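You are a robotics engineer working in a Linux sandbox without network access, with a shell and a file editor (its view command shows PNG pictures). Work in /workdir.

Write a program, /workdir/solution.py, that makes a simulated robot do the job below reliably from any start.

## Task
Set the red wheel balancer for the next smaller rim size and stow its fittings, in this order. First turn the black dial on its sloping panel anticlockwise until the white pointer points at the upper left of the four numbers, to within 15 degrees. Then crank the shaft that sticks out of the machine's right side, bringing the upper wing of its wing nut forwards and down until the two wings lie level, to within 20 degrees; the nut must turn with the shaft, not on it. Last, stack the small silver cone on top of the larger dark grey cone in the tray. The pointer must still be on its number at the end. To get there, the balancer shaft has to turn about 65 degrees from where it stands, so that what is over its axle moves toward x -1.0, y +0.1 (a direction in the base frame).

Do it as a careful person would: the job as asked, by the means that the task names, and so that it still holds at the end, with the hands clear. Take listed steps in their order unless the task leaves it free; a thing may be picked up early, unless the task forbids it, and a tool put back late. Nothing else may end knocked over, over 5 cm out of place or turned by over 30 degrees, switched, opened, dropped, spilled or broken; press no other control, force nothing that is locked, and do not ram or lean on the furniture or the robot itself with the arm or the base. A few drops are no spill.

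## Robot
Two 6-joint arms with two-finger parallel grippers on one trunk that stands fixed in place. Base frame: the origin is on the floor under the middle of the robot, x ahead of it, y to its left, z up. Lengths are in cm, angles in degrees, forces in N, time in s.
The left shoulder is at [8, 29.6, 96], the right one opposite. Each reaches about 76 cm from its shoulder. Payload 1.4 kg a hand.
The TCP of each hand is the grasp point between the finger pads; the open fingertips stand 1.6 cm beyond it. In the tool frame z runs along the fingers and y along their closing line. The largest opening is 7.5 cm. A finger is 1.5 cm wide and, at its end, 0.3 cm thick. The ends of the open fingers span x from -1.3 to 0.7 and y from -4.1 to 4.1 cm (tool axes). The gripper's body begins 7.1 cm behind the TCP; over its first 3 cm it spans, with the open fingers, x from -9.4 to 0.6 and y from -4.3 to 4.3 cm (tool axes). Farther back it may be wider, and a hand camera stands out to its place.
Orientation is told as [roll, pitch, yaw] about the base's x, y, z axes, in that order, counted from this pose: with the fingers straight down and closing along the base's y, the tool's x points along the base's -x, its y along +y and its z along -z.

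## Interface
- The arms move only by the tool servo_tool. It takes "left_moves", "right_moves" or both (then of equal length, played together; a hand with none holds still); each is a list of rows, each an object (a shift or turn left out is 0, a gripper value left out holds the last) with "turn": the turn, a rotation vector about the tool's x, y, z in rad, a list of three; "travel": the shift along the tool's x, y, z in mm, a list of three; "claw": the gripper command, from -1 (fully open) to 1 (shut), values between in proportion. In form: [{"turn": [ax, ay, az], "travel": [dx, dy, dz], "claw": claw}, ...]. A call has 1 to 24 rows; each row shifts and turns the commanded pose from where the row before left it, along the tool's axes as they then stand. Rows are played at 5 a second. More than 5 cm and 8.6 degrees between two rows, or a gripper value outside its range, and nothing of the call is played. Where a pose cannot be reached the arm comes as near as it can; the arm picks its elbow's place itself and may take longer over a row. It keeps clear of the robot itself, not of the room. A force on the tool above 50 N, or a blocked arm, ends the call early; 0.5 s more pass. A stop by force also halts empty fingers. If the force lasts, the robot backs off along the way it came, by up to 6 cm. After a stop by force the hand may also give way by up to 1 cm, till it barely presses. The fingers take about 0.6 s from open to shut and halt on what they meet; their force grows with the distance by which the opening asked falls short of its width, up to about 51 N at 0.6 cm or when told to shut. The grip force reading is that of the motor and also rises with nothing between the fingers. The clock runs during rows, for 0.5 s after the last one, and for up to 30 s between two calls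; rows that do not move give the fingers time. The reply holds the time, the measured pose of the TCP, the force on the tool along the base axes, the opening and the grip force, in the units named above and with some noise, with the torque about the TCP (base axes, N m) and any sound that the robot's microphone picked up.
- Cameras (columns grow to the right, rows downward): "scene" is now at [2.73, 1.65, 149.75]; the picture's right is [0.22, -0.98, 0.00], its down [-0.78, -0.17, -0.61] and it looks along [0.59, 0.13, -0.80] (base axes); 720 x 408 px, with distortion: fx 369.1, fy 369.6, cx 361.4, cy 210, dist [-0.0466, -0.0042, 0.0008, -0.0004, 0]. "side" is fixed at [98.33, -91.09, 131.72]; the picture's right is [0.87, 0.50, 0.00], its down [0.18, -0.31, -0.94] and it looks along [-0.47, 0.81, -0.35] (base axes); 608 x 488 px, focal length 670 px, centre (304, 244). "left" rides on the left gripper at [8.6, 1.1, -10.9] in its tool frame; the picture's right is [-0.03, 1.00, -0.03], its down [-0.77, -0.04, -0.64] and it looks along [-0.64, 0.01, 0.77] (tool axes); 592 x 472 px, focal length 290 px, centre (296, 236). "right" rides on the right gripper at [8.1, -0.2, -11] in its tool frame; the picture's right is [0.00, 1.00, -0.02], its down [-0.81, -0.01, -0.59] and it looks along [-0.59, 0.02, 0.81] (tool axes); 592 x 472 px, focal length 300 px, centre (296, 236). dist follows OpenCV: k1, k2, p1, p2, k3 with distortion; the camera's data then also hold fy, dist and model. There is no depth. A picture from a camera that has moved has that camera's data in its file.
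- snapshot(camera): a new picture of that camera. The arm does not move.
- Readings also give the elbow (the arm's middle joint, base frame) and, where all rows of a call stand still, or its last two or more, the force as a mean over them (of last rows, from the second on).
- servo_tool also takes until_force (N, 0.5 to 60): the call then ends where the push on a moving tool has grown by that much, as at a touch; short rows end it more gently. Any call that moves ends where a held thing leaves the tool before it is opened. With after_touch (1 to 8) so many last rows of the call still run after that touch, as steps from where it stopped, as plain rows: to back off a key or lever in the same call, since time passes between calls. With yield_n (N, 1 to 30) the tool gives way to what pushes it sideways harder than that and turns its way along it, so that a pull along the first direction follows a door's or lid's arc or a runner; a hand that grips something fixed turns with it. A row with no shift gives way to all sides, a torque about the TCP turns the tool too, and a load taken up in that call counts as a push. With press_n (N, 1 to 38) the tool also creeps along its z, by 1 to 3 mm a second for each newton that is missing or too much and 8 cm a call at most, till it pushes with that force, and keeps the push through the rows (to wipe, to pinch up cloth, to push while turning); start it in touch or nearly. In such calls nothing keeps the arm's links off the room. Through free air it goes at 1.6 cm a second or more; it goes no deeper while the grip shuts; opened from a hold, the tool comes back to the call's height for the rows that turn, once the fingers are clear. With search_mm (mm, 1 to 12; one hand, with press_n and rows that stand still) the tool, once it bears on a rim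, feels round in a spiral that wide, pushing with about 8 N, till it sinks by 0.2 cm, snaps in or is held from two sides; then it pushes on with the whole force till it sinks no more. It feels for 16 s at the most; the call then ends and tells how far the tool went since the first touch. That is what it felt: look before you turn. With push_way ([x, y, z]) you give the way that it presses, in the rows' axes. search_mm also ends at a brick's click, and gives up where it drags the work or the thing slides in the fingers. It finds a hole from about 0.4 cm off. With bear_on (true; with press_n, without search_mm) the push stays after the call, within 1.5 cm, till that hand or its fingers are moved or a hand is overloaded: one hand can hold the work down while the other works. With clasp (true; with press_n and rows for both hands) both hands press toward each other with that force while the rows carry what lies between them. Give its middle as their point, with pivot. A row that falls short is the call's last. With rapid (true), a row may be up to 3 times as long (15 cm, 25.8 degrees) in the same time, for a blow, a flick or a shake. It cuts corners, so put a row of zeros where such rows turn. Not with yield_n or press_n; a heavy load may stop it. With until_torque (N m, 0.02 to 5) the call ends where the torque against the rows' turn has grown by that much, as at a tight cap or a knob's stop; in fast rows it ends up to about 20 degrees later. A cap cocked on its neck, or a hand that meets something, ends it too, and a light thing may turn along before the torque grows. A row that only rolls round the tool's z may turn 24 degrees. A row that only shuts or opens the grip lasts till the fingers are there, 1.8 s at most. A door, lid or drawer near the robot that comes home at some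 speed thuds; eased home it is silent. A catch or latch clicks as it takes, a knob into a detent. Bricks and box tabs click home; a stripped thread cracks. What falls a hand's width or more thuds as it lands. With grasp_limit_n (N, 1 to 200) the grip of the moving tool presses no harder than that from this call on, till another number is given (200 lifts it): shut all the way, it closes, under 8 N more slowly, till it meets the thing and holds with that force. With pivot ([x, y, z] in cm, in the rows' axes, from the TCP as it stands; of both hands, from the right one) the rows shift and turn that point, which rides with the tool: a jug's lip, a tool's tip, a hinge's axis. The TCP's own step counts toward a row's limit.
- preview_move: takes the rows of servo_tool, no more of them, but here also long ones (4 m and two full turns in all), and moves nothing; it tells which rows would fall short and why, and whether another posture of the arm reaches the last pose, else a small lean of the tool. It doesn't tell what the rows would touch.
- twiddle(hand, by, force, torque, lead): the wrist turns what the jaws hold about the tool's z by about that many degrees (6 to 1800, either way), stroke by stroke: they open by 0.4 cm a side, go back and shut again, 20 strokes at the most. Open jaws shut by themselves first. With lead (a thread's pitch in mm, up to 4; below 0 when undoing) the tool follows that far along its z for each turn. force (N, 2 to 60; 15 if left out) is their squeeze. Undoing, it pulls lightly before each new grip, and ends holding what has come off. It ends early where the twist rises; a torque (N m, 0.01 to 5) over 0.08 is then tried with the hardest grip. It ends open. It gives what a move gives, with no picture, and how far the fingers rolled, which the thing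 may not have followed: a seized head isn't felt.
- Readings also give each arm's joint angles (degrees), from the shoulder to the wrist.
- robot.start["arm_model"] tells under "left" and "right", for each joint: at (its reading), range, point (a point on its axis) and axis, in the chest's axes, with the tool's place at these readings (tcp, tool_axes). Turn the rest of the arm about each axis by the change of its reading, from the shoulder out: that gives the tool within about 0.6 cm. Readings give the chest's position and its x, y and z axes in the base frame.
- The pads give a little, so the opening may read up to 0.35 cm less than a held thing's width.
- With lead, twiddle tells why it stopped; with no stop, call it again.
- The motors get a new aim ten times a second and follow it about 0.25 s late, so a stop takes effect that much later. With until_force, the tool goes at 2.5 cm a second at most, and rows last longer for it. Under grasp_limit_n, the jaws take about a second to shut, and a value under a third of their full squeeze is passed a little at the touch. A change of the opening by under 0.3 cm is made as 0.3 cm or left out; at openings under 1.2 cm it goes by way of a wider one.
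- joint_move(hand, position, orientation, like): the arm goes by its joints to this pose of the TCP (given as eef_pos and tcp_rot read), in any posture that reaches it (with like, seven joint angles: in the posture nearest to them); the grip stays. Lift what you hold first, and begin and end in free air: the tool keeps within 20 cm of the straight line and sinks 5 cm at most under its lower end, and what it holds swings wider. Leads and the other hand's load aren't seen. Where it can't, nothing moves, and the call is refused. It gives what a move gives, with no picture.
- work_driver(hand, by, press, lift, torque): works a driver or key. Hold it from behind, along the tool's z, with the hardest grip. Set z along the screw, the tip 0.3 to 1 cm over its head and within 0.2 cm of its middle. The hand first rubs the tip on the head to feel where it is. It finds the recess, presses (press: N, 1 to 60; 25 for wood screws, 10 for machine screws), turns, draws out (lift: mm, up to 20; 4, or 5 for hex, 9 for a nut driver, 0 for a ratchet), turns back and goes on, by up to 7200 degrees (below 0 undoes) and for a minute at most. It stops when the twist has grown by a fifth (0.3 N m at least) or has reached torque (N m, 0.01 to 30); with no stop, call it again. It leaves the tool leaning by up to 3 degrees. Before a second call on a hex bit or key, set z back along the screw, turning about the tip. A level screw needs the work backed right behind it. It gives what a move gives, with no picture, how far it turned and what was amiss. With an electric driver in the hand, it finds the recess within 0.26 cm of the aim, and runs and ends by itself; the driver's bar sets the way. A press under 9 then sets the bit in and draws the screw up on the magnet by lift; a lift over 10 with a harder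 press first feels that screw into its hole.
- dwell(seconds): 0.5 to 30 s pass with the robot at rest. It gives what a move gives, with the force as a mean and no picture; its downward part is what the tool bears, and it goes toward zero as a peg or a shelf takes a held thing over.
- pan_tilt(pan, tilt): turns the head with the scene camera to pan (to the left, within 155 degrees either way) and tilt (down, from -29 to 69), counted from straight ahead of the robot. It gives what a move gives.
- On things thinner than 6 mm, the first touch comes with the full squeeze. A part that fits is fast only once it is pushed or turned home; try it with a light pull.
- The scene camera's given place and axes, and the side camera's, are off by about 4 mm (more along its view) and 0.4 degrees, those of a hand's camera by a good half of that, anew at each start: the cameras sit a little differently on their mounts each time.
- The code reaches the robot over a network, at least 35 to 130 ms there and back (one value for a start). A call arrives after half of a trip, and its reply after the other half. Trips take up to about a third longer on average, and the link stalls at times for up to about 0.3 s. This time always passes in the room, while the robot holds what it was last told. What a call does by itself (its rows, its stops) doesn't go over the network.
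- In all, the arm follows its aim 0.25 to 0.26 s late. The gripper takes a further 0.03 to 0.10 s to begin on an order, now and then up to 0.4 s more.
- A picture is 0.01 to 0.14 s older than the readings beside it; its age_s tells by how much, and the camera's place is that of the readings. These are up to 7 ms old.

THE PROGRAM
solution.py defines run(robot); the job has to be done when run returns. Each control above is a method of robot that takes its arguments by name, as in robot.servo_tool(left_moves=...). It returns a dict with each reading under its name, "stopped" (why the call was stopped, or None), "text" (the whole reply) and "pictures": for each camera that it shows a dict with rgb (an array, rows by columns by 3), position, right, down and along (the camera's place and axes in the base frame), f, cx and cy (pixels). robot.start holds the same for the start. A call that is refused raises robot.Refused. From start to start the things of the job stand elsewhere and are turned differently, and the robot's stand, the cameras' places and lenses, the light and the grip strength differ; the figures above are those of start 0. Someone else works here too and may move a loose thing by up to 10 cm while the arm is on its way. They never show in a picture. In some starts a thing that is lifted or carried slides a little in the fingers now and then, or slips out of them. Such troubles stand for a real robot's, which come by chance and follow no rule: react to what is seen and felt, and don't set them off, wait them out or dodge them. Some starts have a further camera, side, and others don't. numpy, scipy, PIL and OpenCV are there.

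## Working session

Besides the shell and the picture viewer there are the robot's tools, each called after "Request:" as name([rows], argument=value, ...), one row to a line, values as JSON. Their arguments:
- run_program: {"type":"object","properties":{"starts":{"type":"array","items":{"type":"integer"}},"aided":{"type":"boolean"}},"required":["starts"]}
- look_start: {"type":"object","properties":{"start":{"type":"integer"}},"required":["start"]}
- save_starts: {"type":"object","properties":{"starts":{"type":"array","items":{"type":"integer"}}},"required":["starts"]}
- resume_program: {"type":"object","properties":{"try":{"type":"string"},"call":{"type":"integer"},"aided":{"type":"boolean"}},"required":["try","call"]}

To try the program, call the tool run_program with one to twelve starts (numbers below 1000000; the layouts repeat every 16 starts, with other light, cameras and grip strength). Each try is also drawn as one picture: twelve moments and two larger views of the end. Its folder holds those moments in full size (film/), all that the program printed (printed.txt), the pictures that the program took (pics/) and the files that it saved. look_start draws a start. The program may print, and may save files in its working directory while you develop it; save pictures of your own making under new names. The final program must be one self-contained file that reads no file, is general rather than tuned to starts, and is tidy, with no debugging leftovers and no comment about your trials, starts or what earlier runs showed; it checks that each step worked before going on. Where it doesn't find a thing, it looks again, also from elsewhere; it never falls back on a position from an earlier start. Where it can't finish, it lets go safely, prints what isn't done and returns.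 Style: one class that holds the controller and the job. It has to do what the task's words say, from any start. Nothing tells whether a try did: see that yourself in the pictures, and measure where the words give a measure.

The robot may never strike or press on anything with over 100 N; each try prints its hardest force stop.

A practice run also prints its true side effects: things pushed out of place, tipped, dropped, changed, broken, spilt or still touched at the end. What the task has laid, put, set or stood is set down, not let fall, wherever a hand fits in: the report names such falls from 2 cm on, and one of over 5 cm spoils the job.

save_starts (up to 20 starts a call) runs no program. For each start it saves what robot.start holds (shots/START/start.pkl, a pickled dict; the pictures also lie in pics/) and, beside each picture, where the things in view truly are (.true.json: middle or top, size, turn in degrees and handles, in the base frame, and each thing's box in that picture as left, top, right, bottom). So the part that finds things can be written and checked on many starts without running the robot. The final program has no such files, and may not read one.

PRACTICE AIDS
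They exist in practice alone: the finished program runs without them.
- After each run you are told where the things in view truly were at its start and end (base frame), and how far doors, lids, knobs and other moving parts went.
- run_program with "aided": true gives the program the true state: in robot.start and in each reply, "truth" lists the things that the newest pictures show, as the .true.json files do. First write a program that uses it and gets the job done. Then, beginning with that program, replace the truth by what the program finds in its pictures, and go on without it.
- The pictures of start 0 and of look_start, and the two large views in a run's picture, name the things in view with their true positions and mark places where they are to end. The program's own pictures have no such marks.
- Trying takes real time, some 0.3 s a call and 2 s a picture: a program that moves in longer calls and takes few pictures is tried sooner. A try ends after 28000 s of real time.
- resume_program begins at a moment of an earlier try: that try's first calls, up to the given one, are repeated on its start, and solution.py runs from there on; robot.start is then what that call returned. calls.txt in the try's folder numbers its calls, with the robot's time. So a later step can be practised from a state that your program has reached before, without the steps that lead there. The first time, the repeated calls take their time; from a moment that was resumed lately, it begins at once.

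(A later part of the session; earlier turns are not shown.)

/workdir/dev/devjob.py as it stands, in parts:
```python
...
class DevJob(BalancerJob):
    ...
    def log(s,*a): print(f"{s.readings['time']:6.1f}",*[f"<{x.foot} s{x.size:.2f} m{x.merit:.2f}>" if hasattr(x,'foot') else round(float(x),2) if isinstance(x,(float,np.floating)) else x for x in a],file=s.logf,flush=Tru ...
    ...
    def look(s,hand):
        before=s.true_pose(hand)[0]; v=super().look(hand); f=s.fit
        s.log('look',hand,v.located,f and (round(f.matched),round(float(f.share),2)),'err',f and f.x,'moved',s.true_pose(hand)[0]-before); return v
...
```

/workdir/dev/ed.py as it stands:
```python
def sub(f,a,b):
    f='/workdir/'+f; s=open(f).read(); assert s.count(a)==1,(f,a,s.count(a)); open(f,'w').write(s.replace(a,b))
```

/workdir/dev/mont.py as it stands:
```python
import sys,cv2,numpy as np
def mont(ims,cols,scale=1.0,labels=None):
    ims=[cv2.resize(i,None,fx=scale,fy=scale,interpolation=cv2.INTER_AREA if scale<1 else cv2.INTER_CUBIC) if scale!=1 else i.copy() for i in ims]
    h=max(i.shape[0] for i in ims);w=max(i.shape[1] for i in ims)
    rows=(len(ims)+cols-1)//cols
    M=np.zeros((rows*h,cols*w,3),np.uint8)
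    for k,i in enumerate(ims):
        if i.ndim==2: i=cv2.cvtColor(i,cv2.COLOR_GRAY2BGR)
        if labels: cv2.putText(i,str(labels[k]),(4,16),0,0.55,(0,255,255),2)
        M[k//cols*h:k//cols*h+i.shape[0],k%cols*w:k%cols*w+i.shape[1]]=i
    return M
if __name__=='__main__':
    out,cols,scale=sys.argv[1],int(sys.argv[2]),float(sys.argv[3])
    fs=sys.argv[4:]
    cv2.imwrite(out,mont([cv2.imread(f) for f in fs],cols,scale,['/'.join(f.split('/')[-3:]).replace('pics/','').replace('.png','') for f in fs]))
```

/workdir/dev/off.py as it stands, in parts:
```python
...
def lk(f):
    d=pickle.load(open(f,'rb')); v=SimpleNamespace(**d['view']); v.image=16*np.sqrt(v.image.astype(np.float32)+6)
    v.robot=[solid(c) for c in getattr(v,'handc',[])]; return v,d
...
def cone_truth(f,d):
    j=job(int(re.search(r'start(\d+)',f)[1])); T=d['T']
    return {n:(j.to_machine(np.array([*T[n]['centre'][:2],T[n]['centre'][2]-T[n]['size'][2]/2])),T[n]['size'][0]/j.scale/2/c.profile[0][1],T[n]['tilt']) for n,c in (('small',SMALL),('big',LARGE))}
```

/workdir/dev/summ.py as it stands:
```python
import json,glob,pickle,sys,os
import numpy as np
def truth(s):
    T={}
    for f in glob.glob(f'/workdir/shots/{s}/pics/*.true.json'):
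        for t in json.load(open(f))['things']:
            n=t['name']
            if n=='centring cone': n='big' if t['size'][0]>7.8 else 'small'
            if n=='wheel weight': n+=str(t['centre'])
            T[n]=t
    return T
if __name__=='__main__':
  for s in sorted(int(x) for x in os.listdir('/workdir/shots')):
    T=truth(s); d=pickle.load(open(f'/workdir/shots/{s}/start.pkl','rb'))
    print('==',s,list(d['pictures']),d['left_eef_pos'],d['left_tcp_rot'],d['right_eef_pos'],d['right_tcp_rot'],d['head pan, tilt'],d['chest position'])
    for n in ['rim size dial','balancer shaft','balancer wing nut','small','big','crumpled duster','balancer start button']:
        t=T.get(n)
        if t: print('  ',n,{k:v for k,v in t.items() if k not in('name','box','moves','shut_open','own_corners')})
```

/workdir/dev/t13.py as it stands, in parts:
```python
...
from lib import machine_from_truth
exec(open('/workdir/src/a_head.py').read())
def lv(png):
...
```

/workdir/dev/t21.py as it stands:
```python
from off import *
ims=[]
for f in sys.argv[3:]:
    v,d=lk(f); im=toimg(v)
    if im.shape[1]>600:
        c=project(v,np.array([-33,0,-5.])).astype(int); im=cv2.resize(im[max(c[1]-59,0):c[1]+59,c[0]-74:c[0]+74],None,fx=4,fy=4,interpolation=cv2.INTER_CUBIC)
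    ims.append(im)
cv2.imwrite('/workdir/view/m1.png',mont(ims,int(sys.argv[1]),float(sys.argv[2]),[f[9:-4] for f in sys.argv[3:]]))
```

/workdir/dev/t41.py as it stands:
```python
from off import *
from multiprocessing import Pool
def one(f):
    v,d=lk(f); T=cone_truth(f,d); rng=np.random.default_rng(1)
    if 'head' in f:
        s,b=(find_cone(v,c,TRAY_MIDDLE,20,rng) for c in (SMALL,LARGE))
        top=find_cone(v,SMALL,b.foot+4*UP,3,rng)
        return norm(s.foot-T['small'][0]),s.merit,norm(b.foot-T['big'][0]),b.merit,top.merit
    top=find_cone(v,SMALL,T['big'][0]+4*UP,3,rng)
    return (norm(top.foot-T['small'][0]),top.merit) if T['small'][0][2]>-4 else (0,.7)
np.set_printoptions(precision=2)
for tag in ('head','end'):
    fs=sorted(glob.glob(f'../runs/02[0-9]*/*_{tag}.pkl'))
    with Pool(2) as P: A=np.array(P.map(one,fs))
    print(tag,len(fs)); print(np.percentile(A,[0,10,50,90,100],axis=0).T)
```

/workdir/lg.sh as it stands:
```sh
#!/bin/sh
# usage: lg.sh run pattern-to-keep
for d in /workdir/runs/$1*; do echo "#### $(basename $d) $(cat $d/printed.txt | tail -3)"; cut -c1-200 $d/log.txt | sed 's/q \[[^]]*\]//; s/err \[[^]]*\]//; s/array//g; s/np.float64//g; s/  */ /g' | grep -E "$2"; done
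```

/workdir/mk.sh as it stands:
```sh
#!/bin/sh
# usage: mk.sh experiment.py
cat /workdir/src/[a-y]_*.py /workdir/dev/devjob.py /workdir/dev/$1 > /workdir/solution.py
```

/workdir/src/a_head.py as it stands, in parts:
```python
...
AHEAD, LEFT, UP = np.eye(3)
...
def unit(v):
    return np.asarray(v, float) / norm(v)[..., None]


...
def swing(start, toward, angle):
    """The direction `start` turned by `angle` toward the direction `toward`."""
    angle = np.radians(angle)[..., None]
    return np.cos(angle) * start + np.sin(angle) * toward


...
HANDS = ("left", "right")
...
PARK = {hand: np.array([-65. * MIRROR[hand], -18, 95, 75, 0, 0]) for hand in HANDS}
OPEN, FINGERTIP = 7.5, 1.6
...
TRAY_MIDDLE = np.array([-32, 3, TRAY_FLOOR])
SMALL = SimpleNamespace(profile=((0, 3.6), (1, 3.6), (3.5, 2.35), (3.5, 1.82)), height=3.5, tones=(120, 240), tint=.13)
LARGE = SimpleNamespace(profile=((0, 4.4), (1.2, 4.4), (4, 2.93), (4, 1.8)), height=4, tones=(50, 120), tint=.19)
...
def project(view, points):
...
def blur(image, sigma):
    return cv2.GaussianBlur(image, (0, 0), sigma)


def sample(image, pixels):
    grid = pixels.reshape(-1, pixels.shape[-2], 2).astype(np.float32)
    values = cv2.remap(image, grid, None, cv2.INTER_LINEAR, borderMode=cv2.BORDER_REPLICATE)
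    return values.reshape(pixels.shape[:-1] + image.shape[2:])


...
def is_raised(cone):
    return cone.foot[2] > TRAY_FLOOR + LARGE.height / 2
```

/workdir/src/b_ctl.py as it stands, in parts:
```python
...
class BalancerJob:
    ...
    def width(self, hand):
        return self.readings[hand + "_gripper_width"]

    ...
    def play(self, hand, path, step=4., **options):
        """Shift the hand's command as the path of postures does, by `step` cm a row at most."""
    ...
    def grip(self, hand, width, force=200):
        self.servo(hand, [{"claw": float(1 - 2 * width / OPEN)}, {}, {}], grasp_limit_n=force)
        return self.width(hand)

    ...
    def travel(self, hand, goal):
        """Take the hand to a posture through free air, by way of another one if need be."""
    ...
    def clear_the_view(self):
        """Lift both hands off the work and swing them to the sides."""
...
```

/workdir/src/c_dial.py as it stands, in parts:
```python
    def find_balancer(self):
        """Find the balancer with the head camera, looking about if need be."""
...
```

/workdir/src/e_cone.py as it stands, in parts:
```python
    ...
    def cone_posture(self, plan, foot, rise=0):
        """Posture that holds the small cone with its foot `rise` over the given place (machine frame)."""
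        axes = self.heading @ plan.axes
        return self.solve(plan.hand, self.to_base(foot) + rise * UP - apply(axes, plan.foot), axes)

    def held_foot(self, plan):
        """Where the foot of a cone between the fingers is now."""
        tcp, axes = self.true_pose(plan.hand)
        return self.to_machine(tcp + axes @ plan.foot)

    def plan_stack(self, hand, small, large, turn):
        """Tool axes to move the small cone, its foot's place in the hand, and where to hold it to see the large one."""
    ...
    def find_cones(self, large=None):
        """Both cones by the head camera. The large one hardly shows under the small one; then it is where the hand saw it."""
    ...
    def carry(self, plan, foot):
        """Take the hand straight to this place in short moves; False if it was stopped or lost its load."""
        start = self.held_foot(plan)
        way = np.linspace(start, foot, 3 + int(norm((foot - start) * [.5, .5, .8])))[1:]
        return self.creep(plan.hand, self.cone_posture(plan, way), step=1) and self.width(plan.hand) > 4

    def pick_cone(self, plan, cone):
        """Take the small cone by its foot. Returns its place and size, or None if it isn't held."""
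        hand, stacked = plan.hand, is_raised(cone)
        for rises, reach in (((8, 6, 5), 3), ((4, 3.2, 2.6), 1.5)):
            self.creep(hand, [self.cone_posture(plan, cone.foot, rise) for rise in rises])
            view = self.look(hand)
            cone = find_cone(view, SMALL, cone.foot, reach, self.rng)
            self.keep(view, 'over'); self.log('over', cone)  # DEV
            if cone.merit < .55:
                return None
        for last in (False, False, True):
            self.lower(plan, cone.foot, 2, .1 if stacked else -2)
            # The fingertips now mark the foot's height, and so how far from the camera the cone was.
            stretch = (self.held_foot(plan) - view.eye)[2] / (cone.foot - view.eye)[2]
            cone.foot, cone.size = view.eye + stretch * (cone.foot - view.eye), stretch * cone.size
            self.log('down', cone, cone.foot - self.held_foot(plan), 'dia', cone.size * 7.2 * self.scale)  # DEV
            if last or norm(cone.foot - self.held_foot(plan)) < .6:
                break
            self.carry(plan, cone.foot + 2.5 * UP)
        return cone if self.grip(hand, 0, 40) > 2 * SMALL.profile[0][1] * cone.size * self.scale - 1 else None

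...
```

Request:
run_program(starts=[23,59,46,33], aided=true)

```text
start 23: the program ran to its end; ended at 131 s after 96 calls; force stops 0; side effects: cone tipped; picture: runs/028_start23/film.png
truly, at the start (base frame, cm): rim size dial middle [77.9, -4.3, 95.7], turned to 160.0 degrees (shut 0.0, open 240.0); balancer shaft middle [34.9, -15.7, 72.8], turned to 25.0 degrees (shut 0.0, open 360.0); centring cone middle [55.7, 23.2, 89.7], turned -129.0 degrees; centring cone middle [47.1, 9.7, 89.9], turned 69.0 degrees; wheel weight middle [39.2, 20.5, 88.3], turned -98.0 degrees; wheel weight middle [48.6, 30.0, 88.4], turned -115.0 degrees; balancer wing nut middle [28.2, -23.9, 72.8], turned to 0.0 degrees (shut 0.0, open 180.0); wheel weight middle [59.4, 43.0, 88.3], turned -124.0 degrees; balancer start button middle [70.0, -12.0, 93.9], slid to -0.0 (shut 0.0, open 0.6); balancer calibrate button middle [74.1, -15.3, 98.7], slid to -0.0 (shut 0.0, open 0.6); crumpled duster middle [65.0, 11.6, 90.9], its own corners [[62.8, 26.4, 88.0], [51.3, 6.4, 88.1], [67.9, -2.3, 89.5], [78.1, 17.8, 88.0]], 53% lying open; spanner middle [68.5, 42.8, 88.3], turned -125.0 degrees; wheel weight middle [67.4, 55.2, 88.3], turned -124.0 degrees
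truly, at the end (base frame, cm): rim size dial middle [77.9, -4.3, 95.7], turned to 160.0 degrees (shut 0.0, open 240.0); balancer shaft middle [34.9, -15.7, 72.8], turned to 25.0 degrees (shut 0.0, open 360.0); centring cone middle [49.3, 16.9, 90.7], turned 112.0 degrees; centring cone middle [46.9, 9.3, 89.9], turned 68.0 degrees; wheel weight middle [39.2, 20.5, 88.3], turned -98.0 degrees; wheel weight middle [48.6, 30.0, 88.4], turned -115.0 degrees
truly, parts that move: rim size dial turns from 0 (shut) to 240 (open) degrees: 160 at the start, 160 to 160 on the way, 160 at the end; balancer shaft turns from 0 (shut) to 360 (open) degrees: 25 at the start, 25 to 25 on the way, 25 at the end; balancer wing nut turns from 0 (shut) to 180 (open) degrees: 0 at the start, 0 to 0 on the way, 0 at the end; balancer start button slides from 0 (shut) to 6 (open) mm: -0 at the start, -0 to -0 on the way, -0 at the end; balancer calibrate button slides from 0 (shut) to 6 (open) mm: -0 at the start, -0 to -0 on the way, -0 at the end
the cones are not seen standing in the tray

start 59: the program ran to its end; ended at 228 s after 171 calls; force stops 0; side effects: none; picture: runs/028_start59/film.png
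truly, at the start (base frame, cm): rim size dial middle [83.1, 25.7, 96.4], turned to 160.0 degrees (shut 0.0, open 240.0); balancer shaft middle [60.5, -12.9, 73.3], turned to 25.0 degrees (shut 0.0, open 360.0); centring cone middle [47.8, 29.5, 90.3], turned -84.0 degrees; centring cone middle [53.4, 14.3, 90.6], turned -135.0 degrees; wheel weight middle [36.7, 44.5, 89.0], turned -73.0 degrees; wheel weight middle [34.5, 59.9, 89.0], turned -80.0 degrees; wheel weight middle [35.6, 31.1, 89.0], turned -67.0 degrees; spanner middle [42.6, 52.9, 88.9], turned -82.0 degrees; balancer wing nut middle [61.6, -23.5, 73.3], turned to 0.0 degrees (shut 0.0, open 180.0); wheel weight middle [39.5, 15.2, 89.0], turned -50.0 degrees; weights bag middle [61.4, 50.7, 90.0]
truly, at the end (base frame, cm): rim size dial middle [83.1, 25.7, 96.4], turned to 160.0 degrees (shut 0.0, open 240.0); balancer shaft middle [60.5, -12.9, 73.3], turned to 25.0 degrees (shut 0.0, open 360.0); centring cone middle [53.8, 13.4, 94.4], turned -48.0 degrees; centring cone middle [53.4, 13.3, 90.6], turned -130.0 degrees; wheel weight middle [34.5, 59.9, 89.0], turned -80.0 degrees; wheel weight middle [36.7, 44.5, 89.0], turned -73.0 degrees; spanner middle [42.6, 52.9, 88.9], turned -82.0 degrees; wheel weight middle [35.6, 31.1, 89.0], turned -67.0 degrees
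truly, parts that move: rim size dial turns from 0 (shut) to 240 (open) degrees: 160 at the start, 160 to 160 on the way, 160 at the end; balancer shaft turns from 0 (shut) to 360 (open) degrees: 25 at the start, 25 to 25 on the way, 25 at the end; balancer wing nut turns from 0 (shut) to 180 (open) degrees: 0 at the start, 0 to 0 on the way, 0 at the end; balancer start button slides from 0 (shut) to 6 (open) mm: -0 at the start, -0 to -0 on the way, -0 at the end; balancer calibrate button slides from 0 (shut) to 6 (open) mm: -0 at the start, -0 to -0 on the way, -0 at the end

start 46: the program ran to its end; ended at 205 s after 147 calls; force stops 0; side effects: cone tipped; picture: runs/028_start46/film.png
truly, at the start (base frame, cm): rim size dial middle [68.1, -37.3, 95.9], turned to 160.0 degrees (shut 0.0, open 240.0); balancer shaft middle [22.9, -42.1, 72.5], turned to 25.0 degrees (shut 0.0, open 360.0); centring cone middle [49.9, -6.1, 89.8], turned -138.0 degrees; centring cone middle [41.5, -19.6, 90.2], turned 119.0 degrees; wheel weight middle [34.4, -7.4, 88.4], turned 74.0 degrees; wheel weight middle [55.9, 12.7, 88.4], turned -122.0 degrees; wheel weight middle [44.1, 4.7, 88.4], turned -118.0 degrees; wheel weight middle [67.2, 23.4, 88.4], turned -140.0 degrees; crumpled duster middle [57.1, -19.3, 91.0], its own corners [[57.5, -4.0, 88.1], [42.3, -22.6, 88.0], [56.9, -34.0, 88.1], [71.3, -15.3, 88.1]], 51% lying open; balancer wing nut middle [14.9, -49.3, 72.5], turned to 0.0 degrees (shut 0.0, open 180.0); spanner middle [65.4, 11.3, 88.3], turned -136.0 degrees; balancer start button middle [58.9, -43.8, 94.1], slid to -0.0 (shut 0.0, open 0.6); balancer calibrate button middle [62.5, -47.7, 98.9], slid to -0.0 (shut 0.0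, open 0.6)
truly, at the end (base frame, cm): rim size dial middle [68.1, -37.3, 95.9], turned to 160.0 degrees (shut 0.0, open 240.0); balancer shaft middle [22.9, -42.1, 72.5], turned to 25.0 degrees (shut 0.0, open 360.0); centring cone middle [42.1, -11.9, 91.0], turned 162.0 degrees; centring cone middle [41.3, -20.0, 90.1], turned 119.0 degrees; balancer wing nut middle [14.9, -49.3, 72.5], turned to 0.0 degrees (shut 0.0, open 180.0)
truly, parts that move: rim size dial turns from 0 (shut) to 240 (open) degrees: 160 at the start, 160 to 160 on the way, 160 at the end; balancer shaft turns from 0 (shut) to 360 (open) degrees: 25 at the start, 25 to 25 on the way, 25 at the end; balancer wing nut turns from 0 (shut) to 180 (open) degrees: 0 at the start, 0 to 0 on the way, 0 at the end; balancer start button slides from 0 (shut) to 6 (open) mm: -0 at the start, -0 to -0 on the way, -0 at the end; balancer calibrate button slides from 0 (shut) to 6 (open) mm: -0 at the start, -0 to -0 on the way, -0 at the end
the cones are not seen standing in the tray

start 33: the program ran to its end; ended at 123 s after 94 calls; force stops 0; side effects: cone tipped; picture: runs/028_start33/film.png
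truly, at the start (base frame, cm): rim size dial middle [73.4, 23.3, 87.7], turned to 160.0 degrees (shut 0.0, open 240.0); balancer shaft middle [50.8, -11.5, 66.3], turned to 25.0 degrees (shut 0.0, open 360.0); centring cone middle [40.8, 28.4, 82.0], turned -87.0 degrees; centring cone middle [42.5, 16.7, 82.3], turned 111.0 degrees; wheel weight middle [30.8, 30.7, 80.8], turned -69.0 degrees; wheel weight middle [31.2, 16.3, 80.9], turned -51.0 degrees; wheel weight middle [29.1, 42.4, 80.8], turned -72.0 degrees; crumpled duster middle [54.4, 26.2, 83.5], its own corners [[44.0, 35.0, 80.5], [48.1, 14.5, 80.5], [64.9, 19.4, 81.7], [59.5, 38.1, 80.5]], 48% lying open; spanner middle [38.7, 48.6, 80.7], turned -85.0 degrees; weights bag middle [54.4, 47.7, 81.7]; wheel weight middle [28.7, 56.9, 80.8], turned -86.0 degrees
truly, at the end (base frame, cm): rim size dial middle [73.4, 23.3, 87.7], turned to 160.0 degrees (shut 0.0, open 240.0); balancer shaft middle [50.8, -11.5, 66.3], turned to 25.0 degrees (shut 0.0, open 360.0); centring cone middle [44.8, 22.1, 83.0], turned 42.0 degrees; centring cone middle [41.9, 15.1, 82.3], turned 108.0 degrees; wheel weight middle [28.7, 56.9, 80.8], turned -86.0 degrees; wheel weight middle [29.1, 42.4, 80.8], turned -72.0 degrees; spanner middle [38.7, 48.6, 80.7], turned -85.0 degrees; wheel weight middle [30.8, 30.7, 80.8], turned -69.0 degrees
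truly, parts that move: rim size dial turns from 0 (shut) to 240 (open) degrees: 160 at the start, 160 to 160 on the way, 160 at the end; balancer shaft turns from 0 (shut) to 360 (open) degrees: 25 at the start, 25 to 25 on the way, 25 at the end; balancer start button slides from 0 (shut) to 6 (open) mm: -0 at the start, -0 to -0 on the way, -0 at the end; balancer calibrate button slides from 0 (shut) to 6 (open) mm: -0 at the start, -0 to -0 on the way, -0 at the end
the cones are not seen standing in the tray
```

```bash
cd /workdir && ./lg.sh 028 'DROP|picked| end |STOP|offset' | cut -c1-170; cd dev; python t21.py 3 .7 $(for s in 23 46 33; do ls ../runs/028_start$s/*end.pkl | tail -3 | head -1; done)
```

```text
#### 028_start23 the cones are not seen standing in the tray
 45.4 picked 6.96
 61.8 DROP 1.8
 74.9 end <[-32.7 -0. -6.7] s0.95 m0.74> <[-34.1 -10.7 -2.9] s0.99 m0.24> [-1.5 -2.5 0. ] False true (([ 0.1, -8.7, 3.9]), 0)
 101.0 picked 7.05
 112.8 DROP 3.5
 125.8 end <[-33.9 -0.2 -6.7] s1.01 m0.49> <[-34.6 -10.7 -2.9] s1.05 m0.27> [-1.9 -2. 0. ] False true (([ 2.9, -7.3, 2.9]), 115)
 128.0 end <[-34.4 0.5 -6.7] s0.93 m0.46> <[-34.9 -10.8 -2.9] s1.05 m0.31> [-2.2 -2.1 0. ] False true (([ 2.9, -7.3, 2.9]), 115)
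 130.5 end <[-33.4 -0.6 -6.7] s1.05 m0.47> <[-34.6 -10.5 -2.9] s0.97 m0.21> [-2. -1.8 0. ] False true (([ 2.9, -7.3, 2.9]), 115)
#### 028_start33 the cones are not seen standing in the tray
 45.1 picked 6.68
 59.9 DROP 1.8
 71.9 end <[-33.8 3.2 -6.7] s0.96 m0.73> <[-36.1 -6.1 -3.1] s1.07 m0.58> [-2.2 -0.9 0. ] False true (([ 0. , -8.9, 4.1]), 0)
 95.2 picked 6.55
 106.3 DROP 3.5
 118.5 end <[-34.4 -6.8 -6.7] s0.92 m0.60> <[-37. -7.4 -2.9] s1.09 m0.63> [-3.2 -1.7 0. ] True true (([-3.5, -7.3, 3. ]), 115)
 120.5 end <[-34.5 -7.6 -6.7] s1.07 m0.59> <[-36.8 -7.7 -2.9] s1.08 m0.63> [-3. -2.1 0. ] True true (([-3.5, -7.3, 3. ]), 115)
 122.6 end <[-34.9 -6.7 -6.7] s1.10 m0.58> <[-37.3 -7.1 -2.9] s1.06 m0.58> [-3.4 -1.4 0. ] True true (([-3.5, -7.3, 3. ]), 115)
#### 028_start46 the cones are not seen standing in the tray
 49.5 picked 7.37
 67.3 DROP 1.8
 79.7 end <[-36.5 -1.2 -6.7] s1.01 m0.77> <[-33. -9.5 -2.9] s1.00 m0.46> [-2.2 -1.7 0. ] False true (([ 6. , -6.8, 4.2]), 0)
 131.3 STOP stopped in row 1 (right hand): the held thing left the tool; the commanded pose is now the measured one
 131.3 picked 3.17
 146.3 end <[-32.9 1.6 -6.7] s0.99 m0.76> <[-33.1 -9.4 -2.7] s0.98 m0.46> [-2.2 -1.5 0. ] False true (([ 2.3, -9.6, 4.2]), 0)
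 172.8 picked 7.41
 186.5 DROP 3.5
 199.5 end <[-34.2 -1.7 -6.7] s0.96 m0.41> <[-32.7 -9.6 -2.9] s0.96 m0.38> [-1.9 -1.8 0. ] False true (([ 5.4, -5.8, 3. ]), 115)
 201.8 end <[-33.8 -2. -6.7] s1.05 m0.42> <[-32.9 -9.4 -2.9] s1.10 m0.42> [-2. -1.6 0. ] False true (([ 5.4, -5.8, 3. ]), 115)
 204.5 end <[-30.2 -8.8 -6.7] s1.03 m0.37> <[-32.8 -9.7 -2.9] s0.96 m0.35> [-2. -1.9 0. ] True true (([ 5.4, -5.8, 3. ]), 115)
#### 028_start59 
 42.5 picked 7.12
 60.2 DROP 1.8
 75.1 end <[-28.8 -5.9 -6.7] s1.00 m0.76> <[-32.8 -6.6 -2.2] s0.93 m0.76> [-1.7 1.9 0. ] True true (([ 1.1, -1.9, -0. ]), 1)
 99.5 picked 7.1
 105.9 DROP 3.5
 119.8 end <[-31.3 -0.1 -6.7] s0.98 m0.72> <[-34.7 -9.9 -2.2] s0.99 m0.32> [-3.6 -1.5 0. ] False true (([ 0.2, -9.3, 3.9]), 0)
 145.0 picked 7.08
 156.7 DROP 5.2
 170.4 end <[-34.8 -1.1 -6.7] s1.01 m0.77> <[-34.5 -10.2 -2.6] s0.97 m0.34> [-3.2 -0.8 0. ] False true (([ 3.5, -8.3, 3.9]), 0)
 194.3 picked 6.99
 206.0 offset [-0.9 -7.2 -1.3] [-0.3 -0. -0.1] [ 0.1 0.3 -0.1] 0.71 0.55 true (([-0.9, -7.2, -1.2]), 0)
 214.6 offset [-0.2 -0. -0.3] [-0.3 -0. -0.1] [-0. -0.1 -0.2] 0.62 0.4 true (([-0.3, -0.1, -0.1]), 1)
 228.1 end <[-27.3 -8.9 -6.7] s1.03 m0.70> <[-31.1 -9.4 -2.5] s0.96 m0.70> [-0.1 -0.1 0. ] True true (([-0.4, -0.1, -0. ]), 1)
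```

View /workdir/view/m1.png

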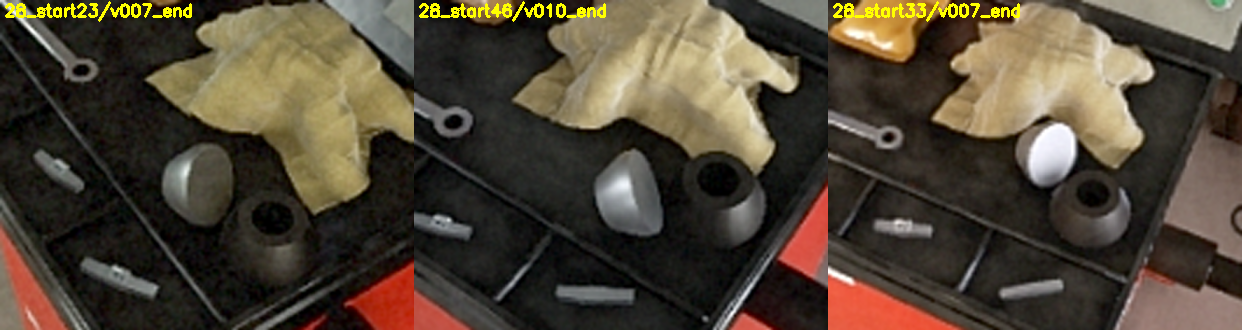

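```bash
cd /workdir && awk '$1>79 && $1<132' runs/028_start46/log.txt | cut -c1-150 | sed 's/array//g; s/np.float64//g; s/  */ /g; s/err \[[^]]*\]//'; cd dev; cat > t43.py <<'EOF'
from off import *
def tone(v,cone,foot):
    toward=unit((v.eye-foot)*[1,1,0]); fl=project(v,foot+cone.height*(.87*swing(toward,np.cross(UP,toward),np.arange(-60,61,30))+.64*UP))
    return sample(blur(v.image,1),fl).mean()
for tag in ('head','beside'):
    A=[]
    for f in sorted(glob.glob(f'../runs/0[12]*/*_{tag}.pkl')):
        v,d=lk(f)
        try: T=cone_truth(f,d)
        except KeyError: continue
        A.append((tone(v,SMALL,T['small'][0]),tone(v,LARGE,T['big'][0])))
    A=np.array(A); print(tag,len(A),np.percentile(A,[0,5,50,95,100],axis=0).T,(A[:,0]-A[:,1]).min())
EOF
python t43.py
```

```text
 79.7 duster moved [0.1 0.3 0.1 0.2 0.2 0. ]
 79.7 end <[-36.5 -1.2 -6.7] s1.01 m0.77> <[-33. -9.5 -2.9] s1.00 m0.46> [-2.2 -1.7 0. ] False true (([ 6. , -6.8, 4.2]), 0)
 79.7 head <[-36.5 -1.2 -6.7] s1.01 m0.77> <[-30.9 -7.9 -6.7] s1.03 m0.62> (([ 6. , -6.8, 4.2]), 0)
 87.8 look right True (157, 0.68)  moved [-1.8 0.5 0.4]
 92.9 look right False None err None moved [ 0.3 0. -0.1]
 92.9 over <[-36.6 -1.8 -6.7] s1.01 m0.78>
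 96.4 look right False None err None moved [ 0.1 -0. -0. ]
 96.4 over <[-36.8 -1.8 -6.7] s1.01 m0.79>
 98.2 lower 2.0 0.6 [0.1 0. 2.1]
 99.4 lower 1.5 3.1 [-0. 0.1 1.9]
 100.7 lower 1.0 -0.7 [-0. -0. 0.8]
 101.7 lower 0.5 1.0 [-0. 0.1 0.7]
 103.0 lower 0.0 5.1 [0.1 0.2 0.6]
 103.0 down <[-37.4 -2.1 -6.2] s0.95 m0.79> [-0.7 -0.5 0. ] dia 7.03
 108.8 lower 2.0 1.2 [0.1 0.3 2.4]
 110.0 lower 1.5 1.1 [0. 0. 1.6]
 111.3 lower 1.0 1.7 [ 0. -0. 1.3]
 112.5 lower 0.5 1.1 [-0. -0. 0.7]
 113.8 lower 0.0 0.6 [-0.1 0.1 0. ]
 115.0 lower -0.5 1.7 [ 0. 0. -0.4]
 116.3 lower -1.0 4.5 [ 0. -0. -0.7]
 117.5 lower -1.5 9.4 [ 0. -0. -0.7]
 117.5 down <[-36.6 -1.7 -6.9] s1.03 m0.79> [0.8 0.5 0. ] dia 7.58
 123.3 lower 2.0 -0.5 [-0. 0. 2.2]
 124.5 lower 1.5 1.6 [0. 0.1 1.9]
 125.8 lower 1.0 1.4 [ 0. -0.1 1. ]
 127.0 lower 0.5 1.6 [-0.1 -0. 0.9]
 128.3 lower 0.0 3.9 [0.2 0.1 0.7]
 129.7 lower -0.5 7.1 [0.4 0.6 0.7]
 129.7 down <[-37.3 -2.1 -6.2] s0.96 m0.79> [-1.1 -1. -0. ] dia 7.08
 131.3 STOP stopped in row 1 (right hand): the held thing left the tool; the commanded pose is now the measured one
 131.3 picked 3.17
head 48 [[109.  124.7 146.2 167.6 173.9]
 [ 70.8  74.8  87.8 106.6 110.2]] 30.650848
beside 25 [[141.  143.5 172.3 201.5 211.3]
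 [ 77.6  78.7  99.8 131.4 134. ]] 52.96025
```

```bash
cd /workdir/dev && python - <<'EOF'
from summ import truth
print([(st,truth(st)['small']['size'][0]) for st in list(range(21))+[24,35,36,40] if 'small' in truth(st)])
EOF
cd ..; for d in runs/0{19,20}_start14 runs/021_start46 runs/028_start46 runs/026_start53 runs/027_start21 runs/027_start43; do echo "## $d"; grep -E 'lower|down|picked' $d/log.txt | awk '/picked/{print;n++; if(n==1&&FILENAME!~/028/) exit; next} {print}' | sed 's/array//g; s/  */ /g' | cut -c1-90 | awk '/lower/{printf "%s:%s:%s ",$3,$4,$NF; next} {print ""; print}'; done
```

```text
[(0, 6.6), (1, 6.7), (2, 7.5), (3, 7.3), (4, 7.3), (5, 7.5), (6, 7.1), (7, 7.1), (8, 7.3), (9, 6.5), (10, 6.7), (11, 7.3), (12, 7.1), (13, 6.7), (14, 7.6), (15, 6.6), (16, 6.6), (17, 6.7), (18, 7.5), (19, 7.3), (20, 7.3), (24, 7.3), (35, 7.3), (36, 7.3), (40, 7.3)]
## runs/019_start14
## runs/020_start14
2.0:1.1:] 1.5:0.4:1.6] 1.0:0.5:1.5] 0.5:2.5:0.9] 0.0:1.1:0.5] -0.5:2.0:-0.5] -1.0:3.7:-0.6] -1.5:6.0:-0.6] 
 67.5 down <[-34.1 8.3 -7.3] s0.97 m0.56> [0.6 1.2 0. ] dia 7.14
2.0:0.3:2.2] 1.5:2.5:1.8] 1.0:3.1:1.1] 0.5:1.8:0.4] 0.0:5.3:0.1] -0.5:7.5:0.1] 
 80.5 down <[-34.7 7.5 -7.2] s1.02 m0.69> [-0.6 -0.7 0. ] dia 7.51

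 82.4 picked 7.33
## runs/021_start46
2.0:0.6:1.4] 1.5:1.1:1.5] 1.0:1.4:1.1] 0.5:0.9:0.7] 0.0:0.6:0.] -0.5:0.1:0.1] -1.0:0.8:-0.4] -1.5:8.0:-0.4] 
 163.5 down <[-35.2 7.8 -7.2] s1.03 m0.84> [0.4 0.4 0. ] dia 7.64

 165.0 picked 7.34
## runs/028_start46
2.0:1.8:1.4] 1.5:1.1:] 1.0:0.6:0.9] 0.5:0.6:0.6] 0.0:0.5:0.2] -0.5:1.5:-0.1] -1.0:1.8:-0.1] -1.5:9.8:-0.2] 
 48.1 down <[-33.8 7. -6.9] s1.04 m0.84> [0.1 0.1 0. ] dia 7.65

 49.5 picked 7.37
## runs/026_start53
2.0:1.5:1.9] 1.5:1.3:1.5] 1.0:2.2:1.1] 0.5:1.0:0.5] 0.0:1.3:-0.1] -0.5:4.5:-0.3] -1.0:7.2:-0.4] 
 184.2 down <[-34.9 6.9 -7.1] s1.03 m0.80> [ 0.5 -0. 0. ] dia 7.43

 185.6 picked 7.28
## runs/027_start21
2.0:1.8:2.2] 1.5:1.9:1.5] 1.0:0.8:1.] 0.5:0.0:0.5] 0.0:1.4:0.1] -0.5:6.5:-0.2] 
 197.9 down <[-35. 7. -6.9] s1.03 m0.83> [0.3 0.1 0. ] dia 7.38

 199.3 picked 7.31
## runs/027_start43
2.0:1.4:2.1] 1.5:1.8:1.3] 1.0:1.6:0.9] 0.5:3.1:0.7] 0.0:1.7:0.2] -0.5:6.1:] -1.0:10.0:-0.1] 
 191.5 down <[-35. 6.7 -6.8] s0.97 m0.85> [-0. -0.1 -0. ] dia 7.17

 192.9 picked 7.14
```

```bash
cd /workdir/dev && python - <<'EOF'
from ed import sub
sub('src/e_cone.py','''        hand, stacked = plan.hand, is_raised(cone)
''','''        hand, enough = plan.hand, .1 if is_raised(cone) else -2
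''')
sub('src/e_cone.py','''            self.lower(plan, cone.foot, 2, .1 if stacked else -2)
''','''            self.lower(plan, cone.foot, 2, enough)
            if self.held_foot(plan)[2] > cone.foot[2] + .3:
                # A fingertip may stand on the cone's shoulder; a shake lets it slide off.
                self.play(hand, self.cone_posture(plan, cone.foot + np.outer([0, .7, -.7, 0], plan.axes[:, 1])), step=.3)
                self.log('shaken', self.held_foot(plan) - cone.foot)  # DEV
                self.lower(plan, cone.foot, 0, enough)
''')
sub('src/a_head.py','tones=(120, 240)','tones=(135, 240)')
EOF
cat > x7.py <<'EOF'
class Pick(DevJob):
    bias=0
    def lower(s,plan,foot,rise,enough=-2.):
        return super().lower(plan,foot+(s.bias*plan.axes[:,1] if rise==2 else 0),rise,enough)
def run(robot):
    j=Pick(robot); j.clear_the_view(); j.find_balancer(); small,large=j.find_cones()
    plan=max((j.plan_stack(h,small.foot,large.foot,0) for h in HANDS),key=lambda o:o.merit); h=plan.hand
    j.travel(h,j.cone_posture(plan,small.foot,13)); j.look(h)
    for j.bias in (0,.3,-.3,.6,-.6):
        got=j.pick_cone(plan,small); j.log('picked',j.bias,got is not None,j.width(h)); j.grip(h,OPEN)
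        small.foot[:2]=j.held_foot(plan)[:2]; j.carry(plan,j.held_foot(plan)+5*UP)
    j.travel(h,PARK[h])
EOF
cd .. && ./mk.sh x7.py; cd dev; OMP_NUM_THREADS=1 timeout 400 python t41.py
```

```text
head 34
[[ 0.12  0.19  0.31  0.52  0.65]
 [ 0.61  0.64  0.71  0.76  0.78]
 [ 0.1   0.17  0.34  0.59 11.26]
 [ 0.47  0.51  0.59  0.66  0.7 ]
 [ 0.12  0.19  0.3   0.45  0.63]]
end 45
[[0.   0.   0.13 0.48 0.58]
 [0.61 0.66 0.7  0.76 0.81]]
```

Request:
run_program(starts=[46,30,14,18], aided=true)

```text
start 46: the program ran to its end; ended at 218 s after 167 calls; force stops 0; side effects: none; picture: runs/029_start46/film.png
truly, at the start (base frame, cm): rim size dial middle [68.1, -37.3, 95.9], turned to 160.0 degrees (shut 0.0, open 240.0); balancer shaft middle [22.9, -42.1, 72.5], turned to 25.0 degrees (shut 0.0, open 360.0); centring cone middle [49.9, -6.1, 89.8], turned -138.0 degrees; centring cone middle [41.5, -19.6, 90.2], turned 119.0 degrees; wheel weight middle [34.4, -7.4, 88.4], turned 74.0 degrees; wheel weight middle [55.9, 12.7, 88.4], turned -122.0 degrees; wheel weight middle [44.1, 4.7, 88.4], turned -118.0 degrees; wheel weight middle [67.2, 23.4, 88.4], turned -140.0 degrees; crumpled duster middle [57.1, -19.3, 91.0], its own corners [[57.5, -4.0, 88.1], [42.3, -22.6, 88.0], [56.9, -34.0, 88.1], [71.3, -15.3, 88.1]], 51% lying open; balancer wing nut middle [14.9, -49.3, 72.5], turned to 0.0 degrees (shut 0.0, open 180.0); spanner middle [65.4, 11.3, 88.3], turned -136.0 degrees; balancer start button middle [58.9, -43.8, 94.1], slid to -0.0 (shut 0.0, open 0.6); balancer calibrate button middle [62.5, -47.7, 98.9], slid to -0.0 (shut 0.0, open 0.6)
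truly, at the end (base frame, cm): rim size dial middle [68.1, -37.3, 95.9], turned to 160.0 degrees (shut 0.0, open 240.0); balancer shaft middle [22.9, -42.1, 72.5], turned to 25.0 degrees (shut 0.0, open 360.0); centring cone middle [51.2, -6.6, 89.8], turned -133.0 degrees; centring cone middle [41.5, -19.6, 90.2], turned 119.0 degrees; balancer wing nut middle [14.9, -49.3, 72.5], turned to 0.0 degrees (shut 0.0, open 180.0)
truly, parts that move: rim size dial turns from 0 (shut) to 240 (open) degrees: 160 at the start, 160 to 160 on the way, 160 at the end; balancer shaft turns from 0 (shut) to 360 (open) degrees: 25 at the start, 25 to 25 on the way, 25 at the end; balancer wing nut turns from 0 (shut) to 180 (open) degrees: 0 at the start, 0 to 0 on the way, 0 at the end; balancer start button slides from 0 (shut) to 6 (open) mm: -0 at the start, -0 to -0 on the way, -0 at the end; balancer calibrate button slides from 0 (shut) to 6 (open) mm: -0 at the start, -0 to -0 on the way, -0 at the end

start 30: the program ran to its end; ended at 184 s after 144 calls; force stops 0; side effects: cone is still touched; picture: runs/029_start30/film.png
truly, at the start (base frame, cm): rim size dial middle [68.1, -37.3, 95.9], turned to 160.0 degrees (shut 0.0, open 240.0); balancer shaft middle [22.9, -42.1, 72.5], turned to 25.0 degrees (shut 0.0, open 360.0); centring cone middle [49.9, -6.1, 89.8], turned -138.0 degrees; centring cone middle [41.5, -19.6, 90.2], turned 119.0 degrees; wheel weight middle [34.4, -7.4, 88.4], turned 74.0 degrees; wheel weight middle [55.9, 12.7, 88.4], turned -122.0 degrees; wheel weight middle [44.1, 4.7, 88.4], turned -118.0 degrees; wheel weight middle [67.2, 23.4, 88.4], turned -140.0 degrees; crumpled duster middle [57.1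, -19.3, 91.0], its own corners [[57.5, -4.0, 88.1], [42.3, -22.6, 88.0], [56.9, -34.0, 88.1], [71.3, -15.3, 88.1]], 51% lying open; balancer wing nut middle [14.9, -49.3, 72.5], turned to 0.0 degrees (shut 0.0, open 180.0); spanner middle [65.4, 11.3, 88.3], turned -136.0 degrees; balancer start button middle [58.9, -43.8, 94.1], slid to -0.0 (shut 0.0, open 0.6); balancer calibrate button middle [62.5, -47.7, 98.9], slid to -0.0 (shut 0.0, open 0.6)
truly, at the end (base frame, cm): rim size dial middle [68.1, -37.3, 95.9], turned to 160.0 degrees (shut 0.0, open 240.0); balancer shaft middle [22.9, -42.1, 72.5], turned to 25.0 degrees (shut 0.0, open 360.0); centring cone middle [14.2, -52.5, 106.8], turned 174.0 degrees; centring cone middle [41.5, -19.6, 90.2], turned 119.0 degrees; balancer wing nut middle [14.9, -49.3, 72.5], turned to 0.0 degrees (shut 0.0, open 180.0)
truly, parts that move: rim size dial turns from 0 (shut) to 240 (open) degrees: 160 at the start, 160 to 160 on the way, 160 at the end; balancer shaft turns from 0 (shut) to 360 (open) degrees: 25 at the start, 25 to 25 on the way, 25 at the end; balancer wing nut turns from 0 (shut) to 180 (open) degrees: 0 at the start, 0 to 0 on the way, 0 at the end; balancer start button slides from 0 (shut) to 6 (open) mm: -0 at the start, -0 to -0 on the way, -0 at the end; balancer calibrate button slides from 0 (shut) to 6 (open) mm: -0 at the start, -0 to -0 on the way, -0 at the end

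start 14: the program ran to its end; ended at 161 s after 132 calls; force stops 0; side effects: none; picture: runs/029_start14/film.png
truly, at the start (base frame, cm): rim size dial middle [68.1, -37.3, 95.9], turned to 160.0 degrees (shut 0.0, open 240.0); balancer shaft middle [22.9, -42.1, 72.5], turned to 25.0 degrees (shut 0.0, open 360.0); centring cone middle [49.9, -6.1, 89.8], turned -138.0 degrees; centring cone middle [41.5, -19.6, 90.2], turned 119.0 degrees; wheel weight middle [34.4, -7.4, 88.4], turned 74.0 degrees; wheel weight middle [55.9, 12.7, 88.4], turned -122.0 degrees; wheel weight middle [44.1, 4.7, 88.4], turned -118.0 degrees; wheel weight middle [67.2, 23.4, 88.4], turned -140.0 degrees; crumpled duster middle [57.1, -19.3, 91.0], its own corners [[57.5, -4.0, 88.1], [42.3, -22.6, 88.0], [56.9, -34.0, 88.1], [71.3, -15.3, 88.1]], 51% lying open; balancer wing nut middle [14.9, -49.3, 72.5], turned to 0.0 degrees (shut 0.0, open 180.0); spanner middle [65.4, 11.3, 88.3], turned -136.0 degrees; balancer start button middle [58.9, -43.8, 94.1], slid to -0.0 (shut 0.0, open 0.6); balancer calibrate button middle [62.5, -47.7, 98.9], slid to -0.0 (shut 0.0, open 0.6)
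truly, at the end (base frame, cm): rim size dial middle [68.1, -37.3, 95.9], turned to 160.0 degrees (shut 0.0, open 240.0); balancer shaft middle [22.9, -42.1, 72.5], turned to 25.0 degrees (shut 0.0, open 360.0); centring cone middle [47.9, -7.3, 89.8], turned -139.0 degrees; centring cone middle [41.5, -19.6, 90.2], turned 119.0 degrees; balancer wing nut middle [14.9, -49.3, 72.5], turned to 0.0 degrees (shut 0.0, open 180.0)
truly, parts that move: rim size dial turns from 0 (shut) to 240 (open) degrees: 160 at the start, 160 to 160 on the way, 160 at the end; balancer shaft turns from 0 (shut) to 360 (open) degrees: 25 at the start, 25 to 25 on the way, 25 at the end; balancer wing nut turns from 0 (shut) to 180 (open) degrees: 0 at the start, 0 to 0 on the way, 0 at the end; balancer start button slides from 0 (shut) to 6 (open) mm: -0 at the start, -0 to -0 on the way, -0 at the end; balancer calibrate button slides from 0 (shut) to 6 (open) mm: -0 at the start, -0 to -0 on the way, -0 at the end

start 18: the program ran to its end; ended at 179 s after 139 calls; force stops 0; side effects: none; picture: runs/029_start18/film.png
truly, at the start (base frame, cm): rim size dial middle [80.8, 31.4, 97.8], turned to 160.0 degrees (shut 0.0, open 240.0); balancer shaft middle [55.1, -6.0, 74.4], turned to 25.0 degrees (shut 0.0, open 360.0); centring cone middle [45.4, 37.9, 91.6], turned -88.0 degrees; centring cone middle [47.9, 26.1, 91.9], turned 13.0 degrees; wheel weight middle [34.9, 40.4, 90.3], turned -72.0 degrees; wheel weight middle [35.6, 54.3, 90.2], turned -83.0 degrees; balancer wing nut middle [55.4, -16.8, 74.4], turned to 0.0 degrees (shut 0.0, open 180.0); spanner middle [42.3, 60.8, 90.2], turned -86.0 degrees; wheel weight middle [35.6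, 25.7, 90.3], turned -54.0 degrees; wheel weight middle [33.5, 69.4, 90.3], turned -93.0 degrees; crumpled duster middle [60.1, 34.9, 93.1], its own corners [[48.5, 44.9, 90.0], [52.8, 21.8, 90.0], [70.7, 25.0, 89.9], [66.2, 47.9, 89.9]], 49% lying open; weights bag middle [60.6, 58.6, 91.2]
truly, at the end (base frame, cm): rim size dial middle [80.8, 31.4, 97.8], turned to 160.0 degrees (shut 0.0, open 240.0); balancer shaft middle [55.1, -6.0, 74.4], turned to 25.0 degrees (shut 0.0, open 360.0); centring cone middle [45.1, 37.1, 91.6], turned -81.0 degrees; centring cone middle [47.9, 26.1, 91.9], turned 13.0 degrees; wheel weight middle [35.6, 54.3, 90.2], turned -83.0 degrees; wheel weight middle [34.9, 40.4, 90.3], turned -72.0 degrees; wheel weight middle [33.5, 69.4, 90.3], turned -93.0 degrees; spanner middle [42.3, 60.8, 90.2], turned -86.0 degrees; wheel weight middle [35.6, 25.7, 90.3], turned -54.0 degrees
truly, parts that move: rim size dial turns from 0 (shut) to 240 (open) degrees: 160 at the start, 160 to 160 on the way, 160 at the end; balancer shaft turns from 0 (shut) to 360 (open) degrees: 25 at the start, 25 to 25 on the way, 25 at the end; balancer wing nut turns from 0 (shut) to 180 (open) degrees: 0 at the start, 0 to 0 on the way, 0 at the end; balancer start button slides from 0 (shut) to 6 (open) mm: -0 at the start, -0 to -0 on the way, -0 at the end; balancer calibrate button slides from 0 (shut) to 6 (open) mm: -0 at the start, -0 to -0 on the way, -0 at the end
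```

```bash
cd /workdir && for d in runs/029*; do echo "## $d"; grep -E 'lower|down|picked|shaken|STOP' $d/log.txt | sed 's/array//g; s/  */ /g; s/ \]/]/g' | cut -c1-90 | awk '/lower/{l=$4":"$NF; next} /shaken/{printf "[%s shaken %s] ",l,$NF; next} /down/{printf "[%s] down ",l; next} {print}'; done; grep over runs/029_start30/log.txt; python dev/mont.py view/a.png 3 .7 $(ls runs/029_start30/pics/*right.png | tail -6)
```

```text
## runs/029_start14
[5.8:-0.2]] down  47.1 picked 0 True 7.42
[5.7:-0.1]] down  69.3 picked 0.3 True 7.45
[6.9:-0.]] down  92.9 picked -0.3 True 7.42
[4.0:0.6] shaken -0.4]] [5.7:-0.4]] down  122.1 picked 0.6 True 7.42
[8.3:-0.2]] down  147.1 picked -0.6 True 7.42
## runs/029_start18
[7.1:0.5] shaken 0.5]] [12.6:0.5]] down  46.2 picked 0 True 7.4
[6.9:0.5] shaken 0.5]] [18.8:0.4]] down  75.4 picked 0.3 True 7.4
[11.1:0.5] shaken 0.5]] [21.1:0.3]] down  106.0 picked -0.3 True 7.4
[6.7:0.5] shaken 0.5]] [17.9:0.4]] down  136.2 picked 0.6 True 7.36
[8.8:0.5] shaken 0.5]] [21.7:0.3]] down  167.3 picked -0.6 True 7.32
## runs/029_start30
[5.9:-0.1]] down  46.4 picked 0 True 7.44
[7.9:0.1]] down  70.4 picked 0.3 True 7.32
[5.2:-0.2]] down  95.5 picked -0.3 True 7.44
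[7.6:0.6] shaken -0.7]] [6.2:-0.6]] down [6.0:1.4] shaken 0.7]] [13.1:0.5]] down [5.5:1.6] shaken 0.3]] [9.9:0.2]] down  158.9 picked 0.6 True 7.44
 170.4 picked -0.6 False 7.52
## runs/029_start46
[6.6:-0.3]] down  48.3 picked 0 True 7.42
[10.9:-0.4]] down  74.9 picked 0.3 True 7.41
[6.7:-0.4]] down [6.7:0.]] down  114.1 picked -0.3 True 7.42
[8.0:-0.4]] down [5.2:0.5] shaken 0.4]] [11.0:0.]] down  160.7 picked 0.6 True 7.42
[6.1:0.1]] down [7.5:-0.2]] down  203.5 picked -0.6 True 7.44
  33.2 over <[-34.7   7.4  -6.7] s0.99 m0.79>
  36.4 over <[-34.9   7.3  -6.7] s0.99 m0.79>
  57.3 over <[-35.2   6.8  -6.7] s1.00 m0.82>
  60.4 over <[-35.5   6.9  -6.7] s0.98 m0.82>
  81.4 over <[-35.3   7.2  -6.7] s1.00 m0.81>
  84.5 over <[-35.4   7.3  -6.7] s0.98 m0.82>
 106.9 over <[-35.3   6.7  -6.7] s1.00 m0.80>
 110.0 over <[-35.7   6.8  -6.7] s0.97 m0.83>
 170.4 over <[-33.4  10.1  -6.7] s1.06 m0.32>
```

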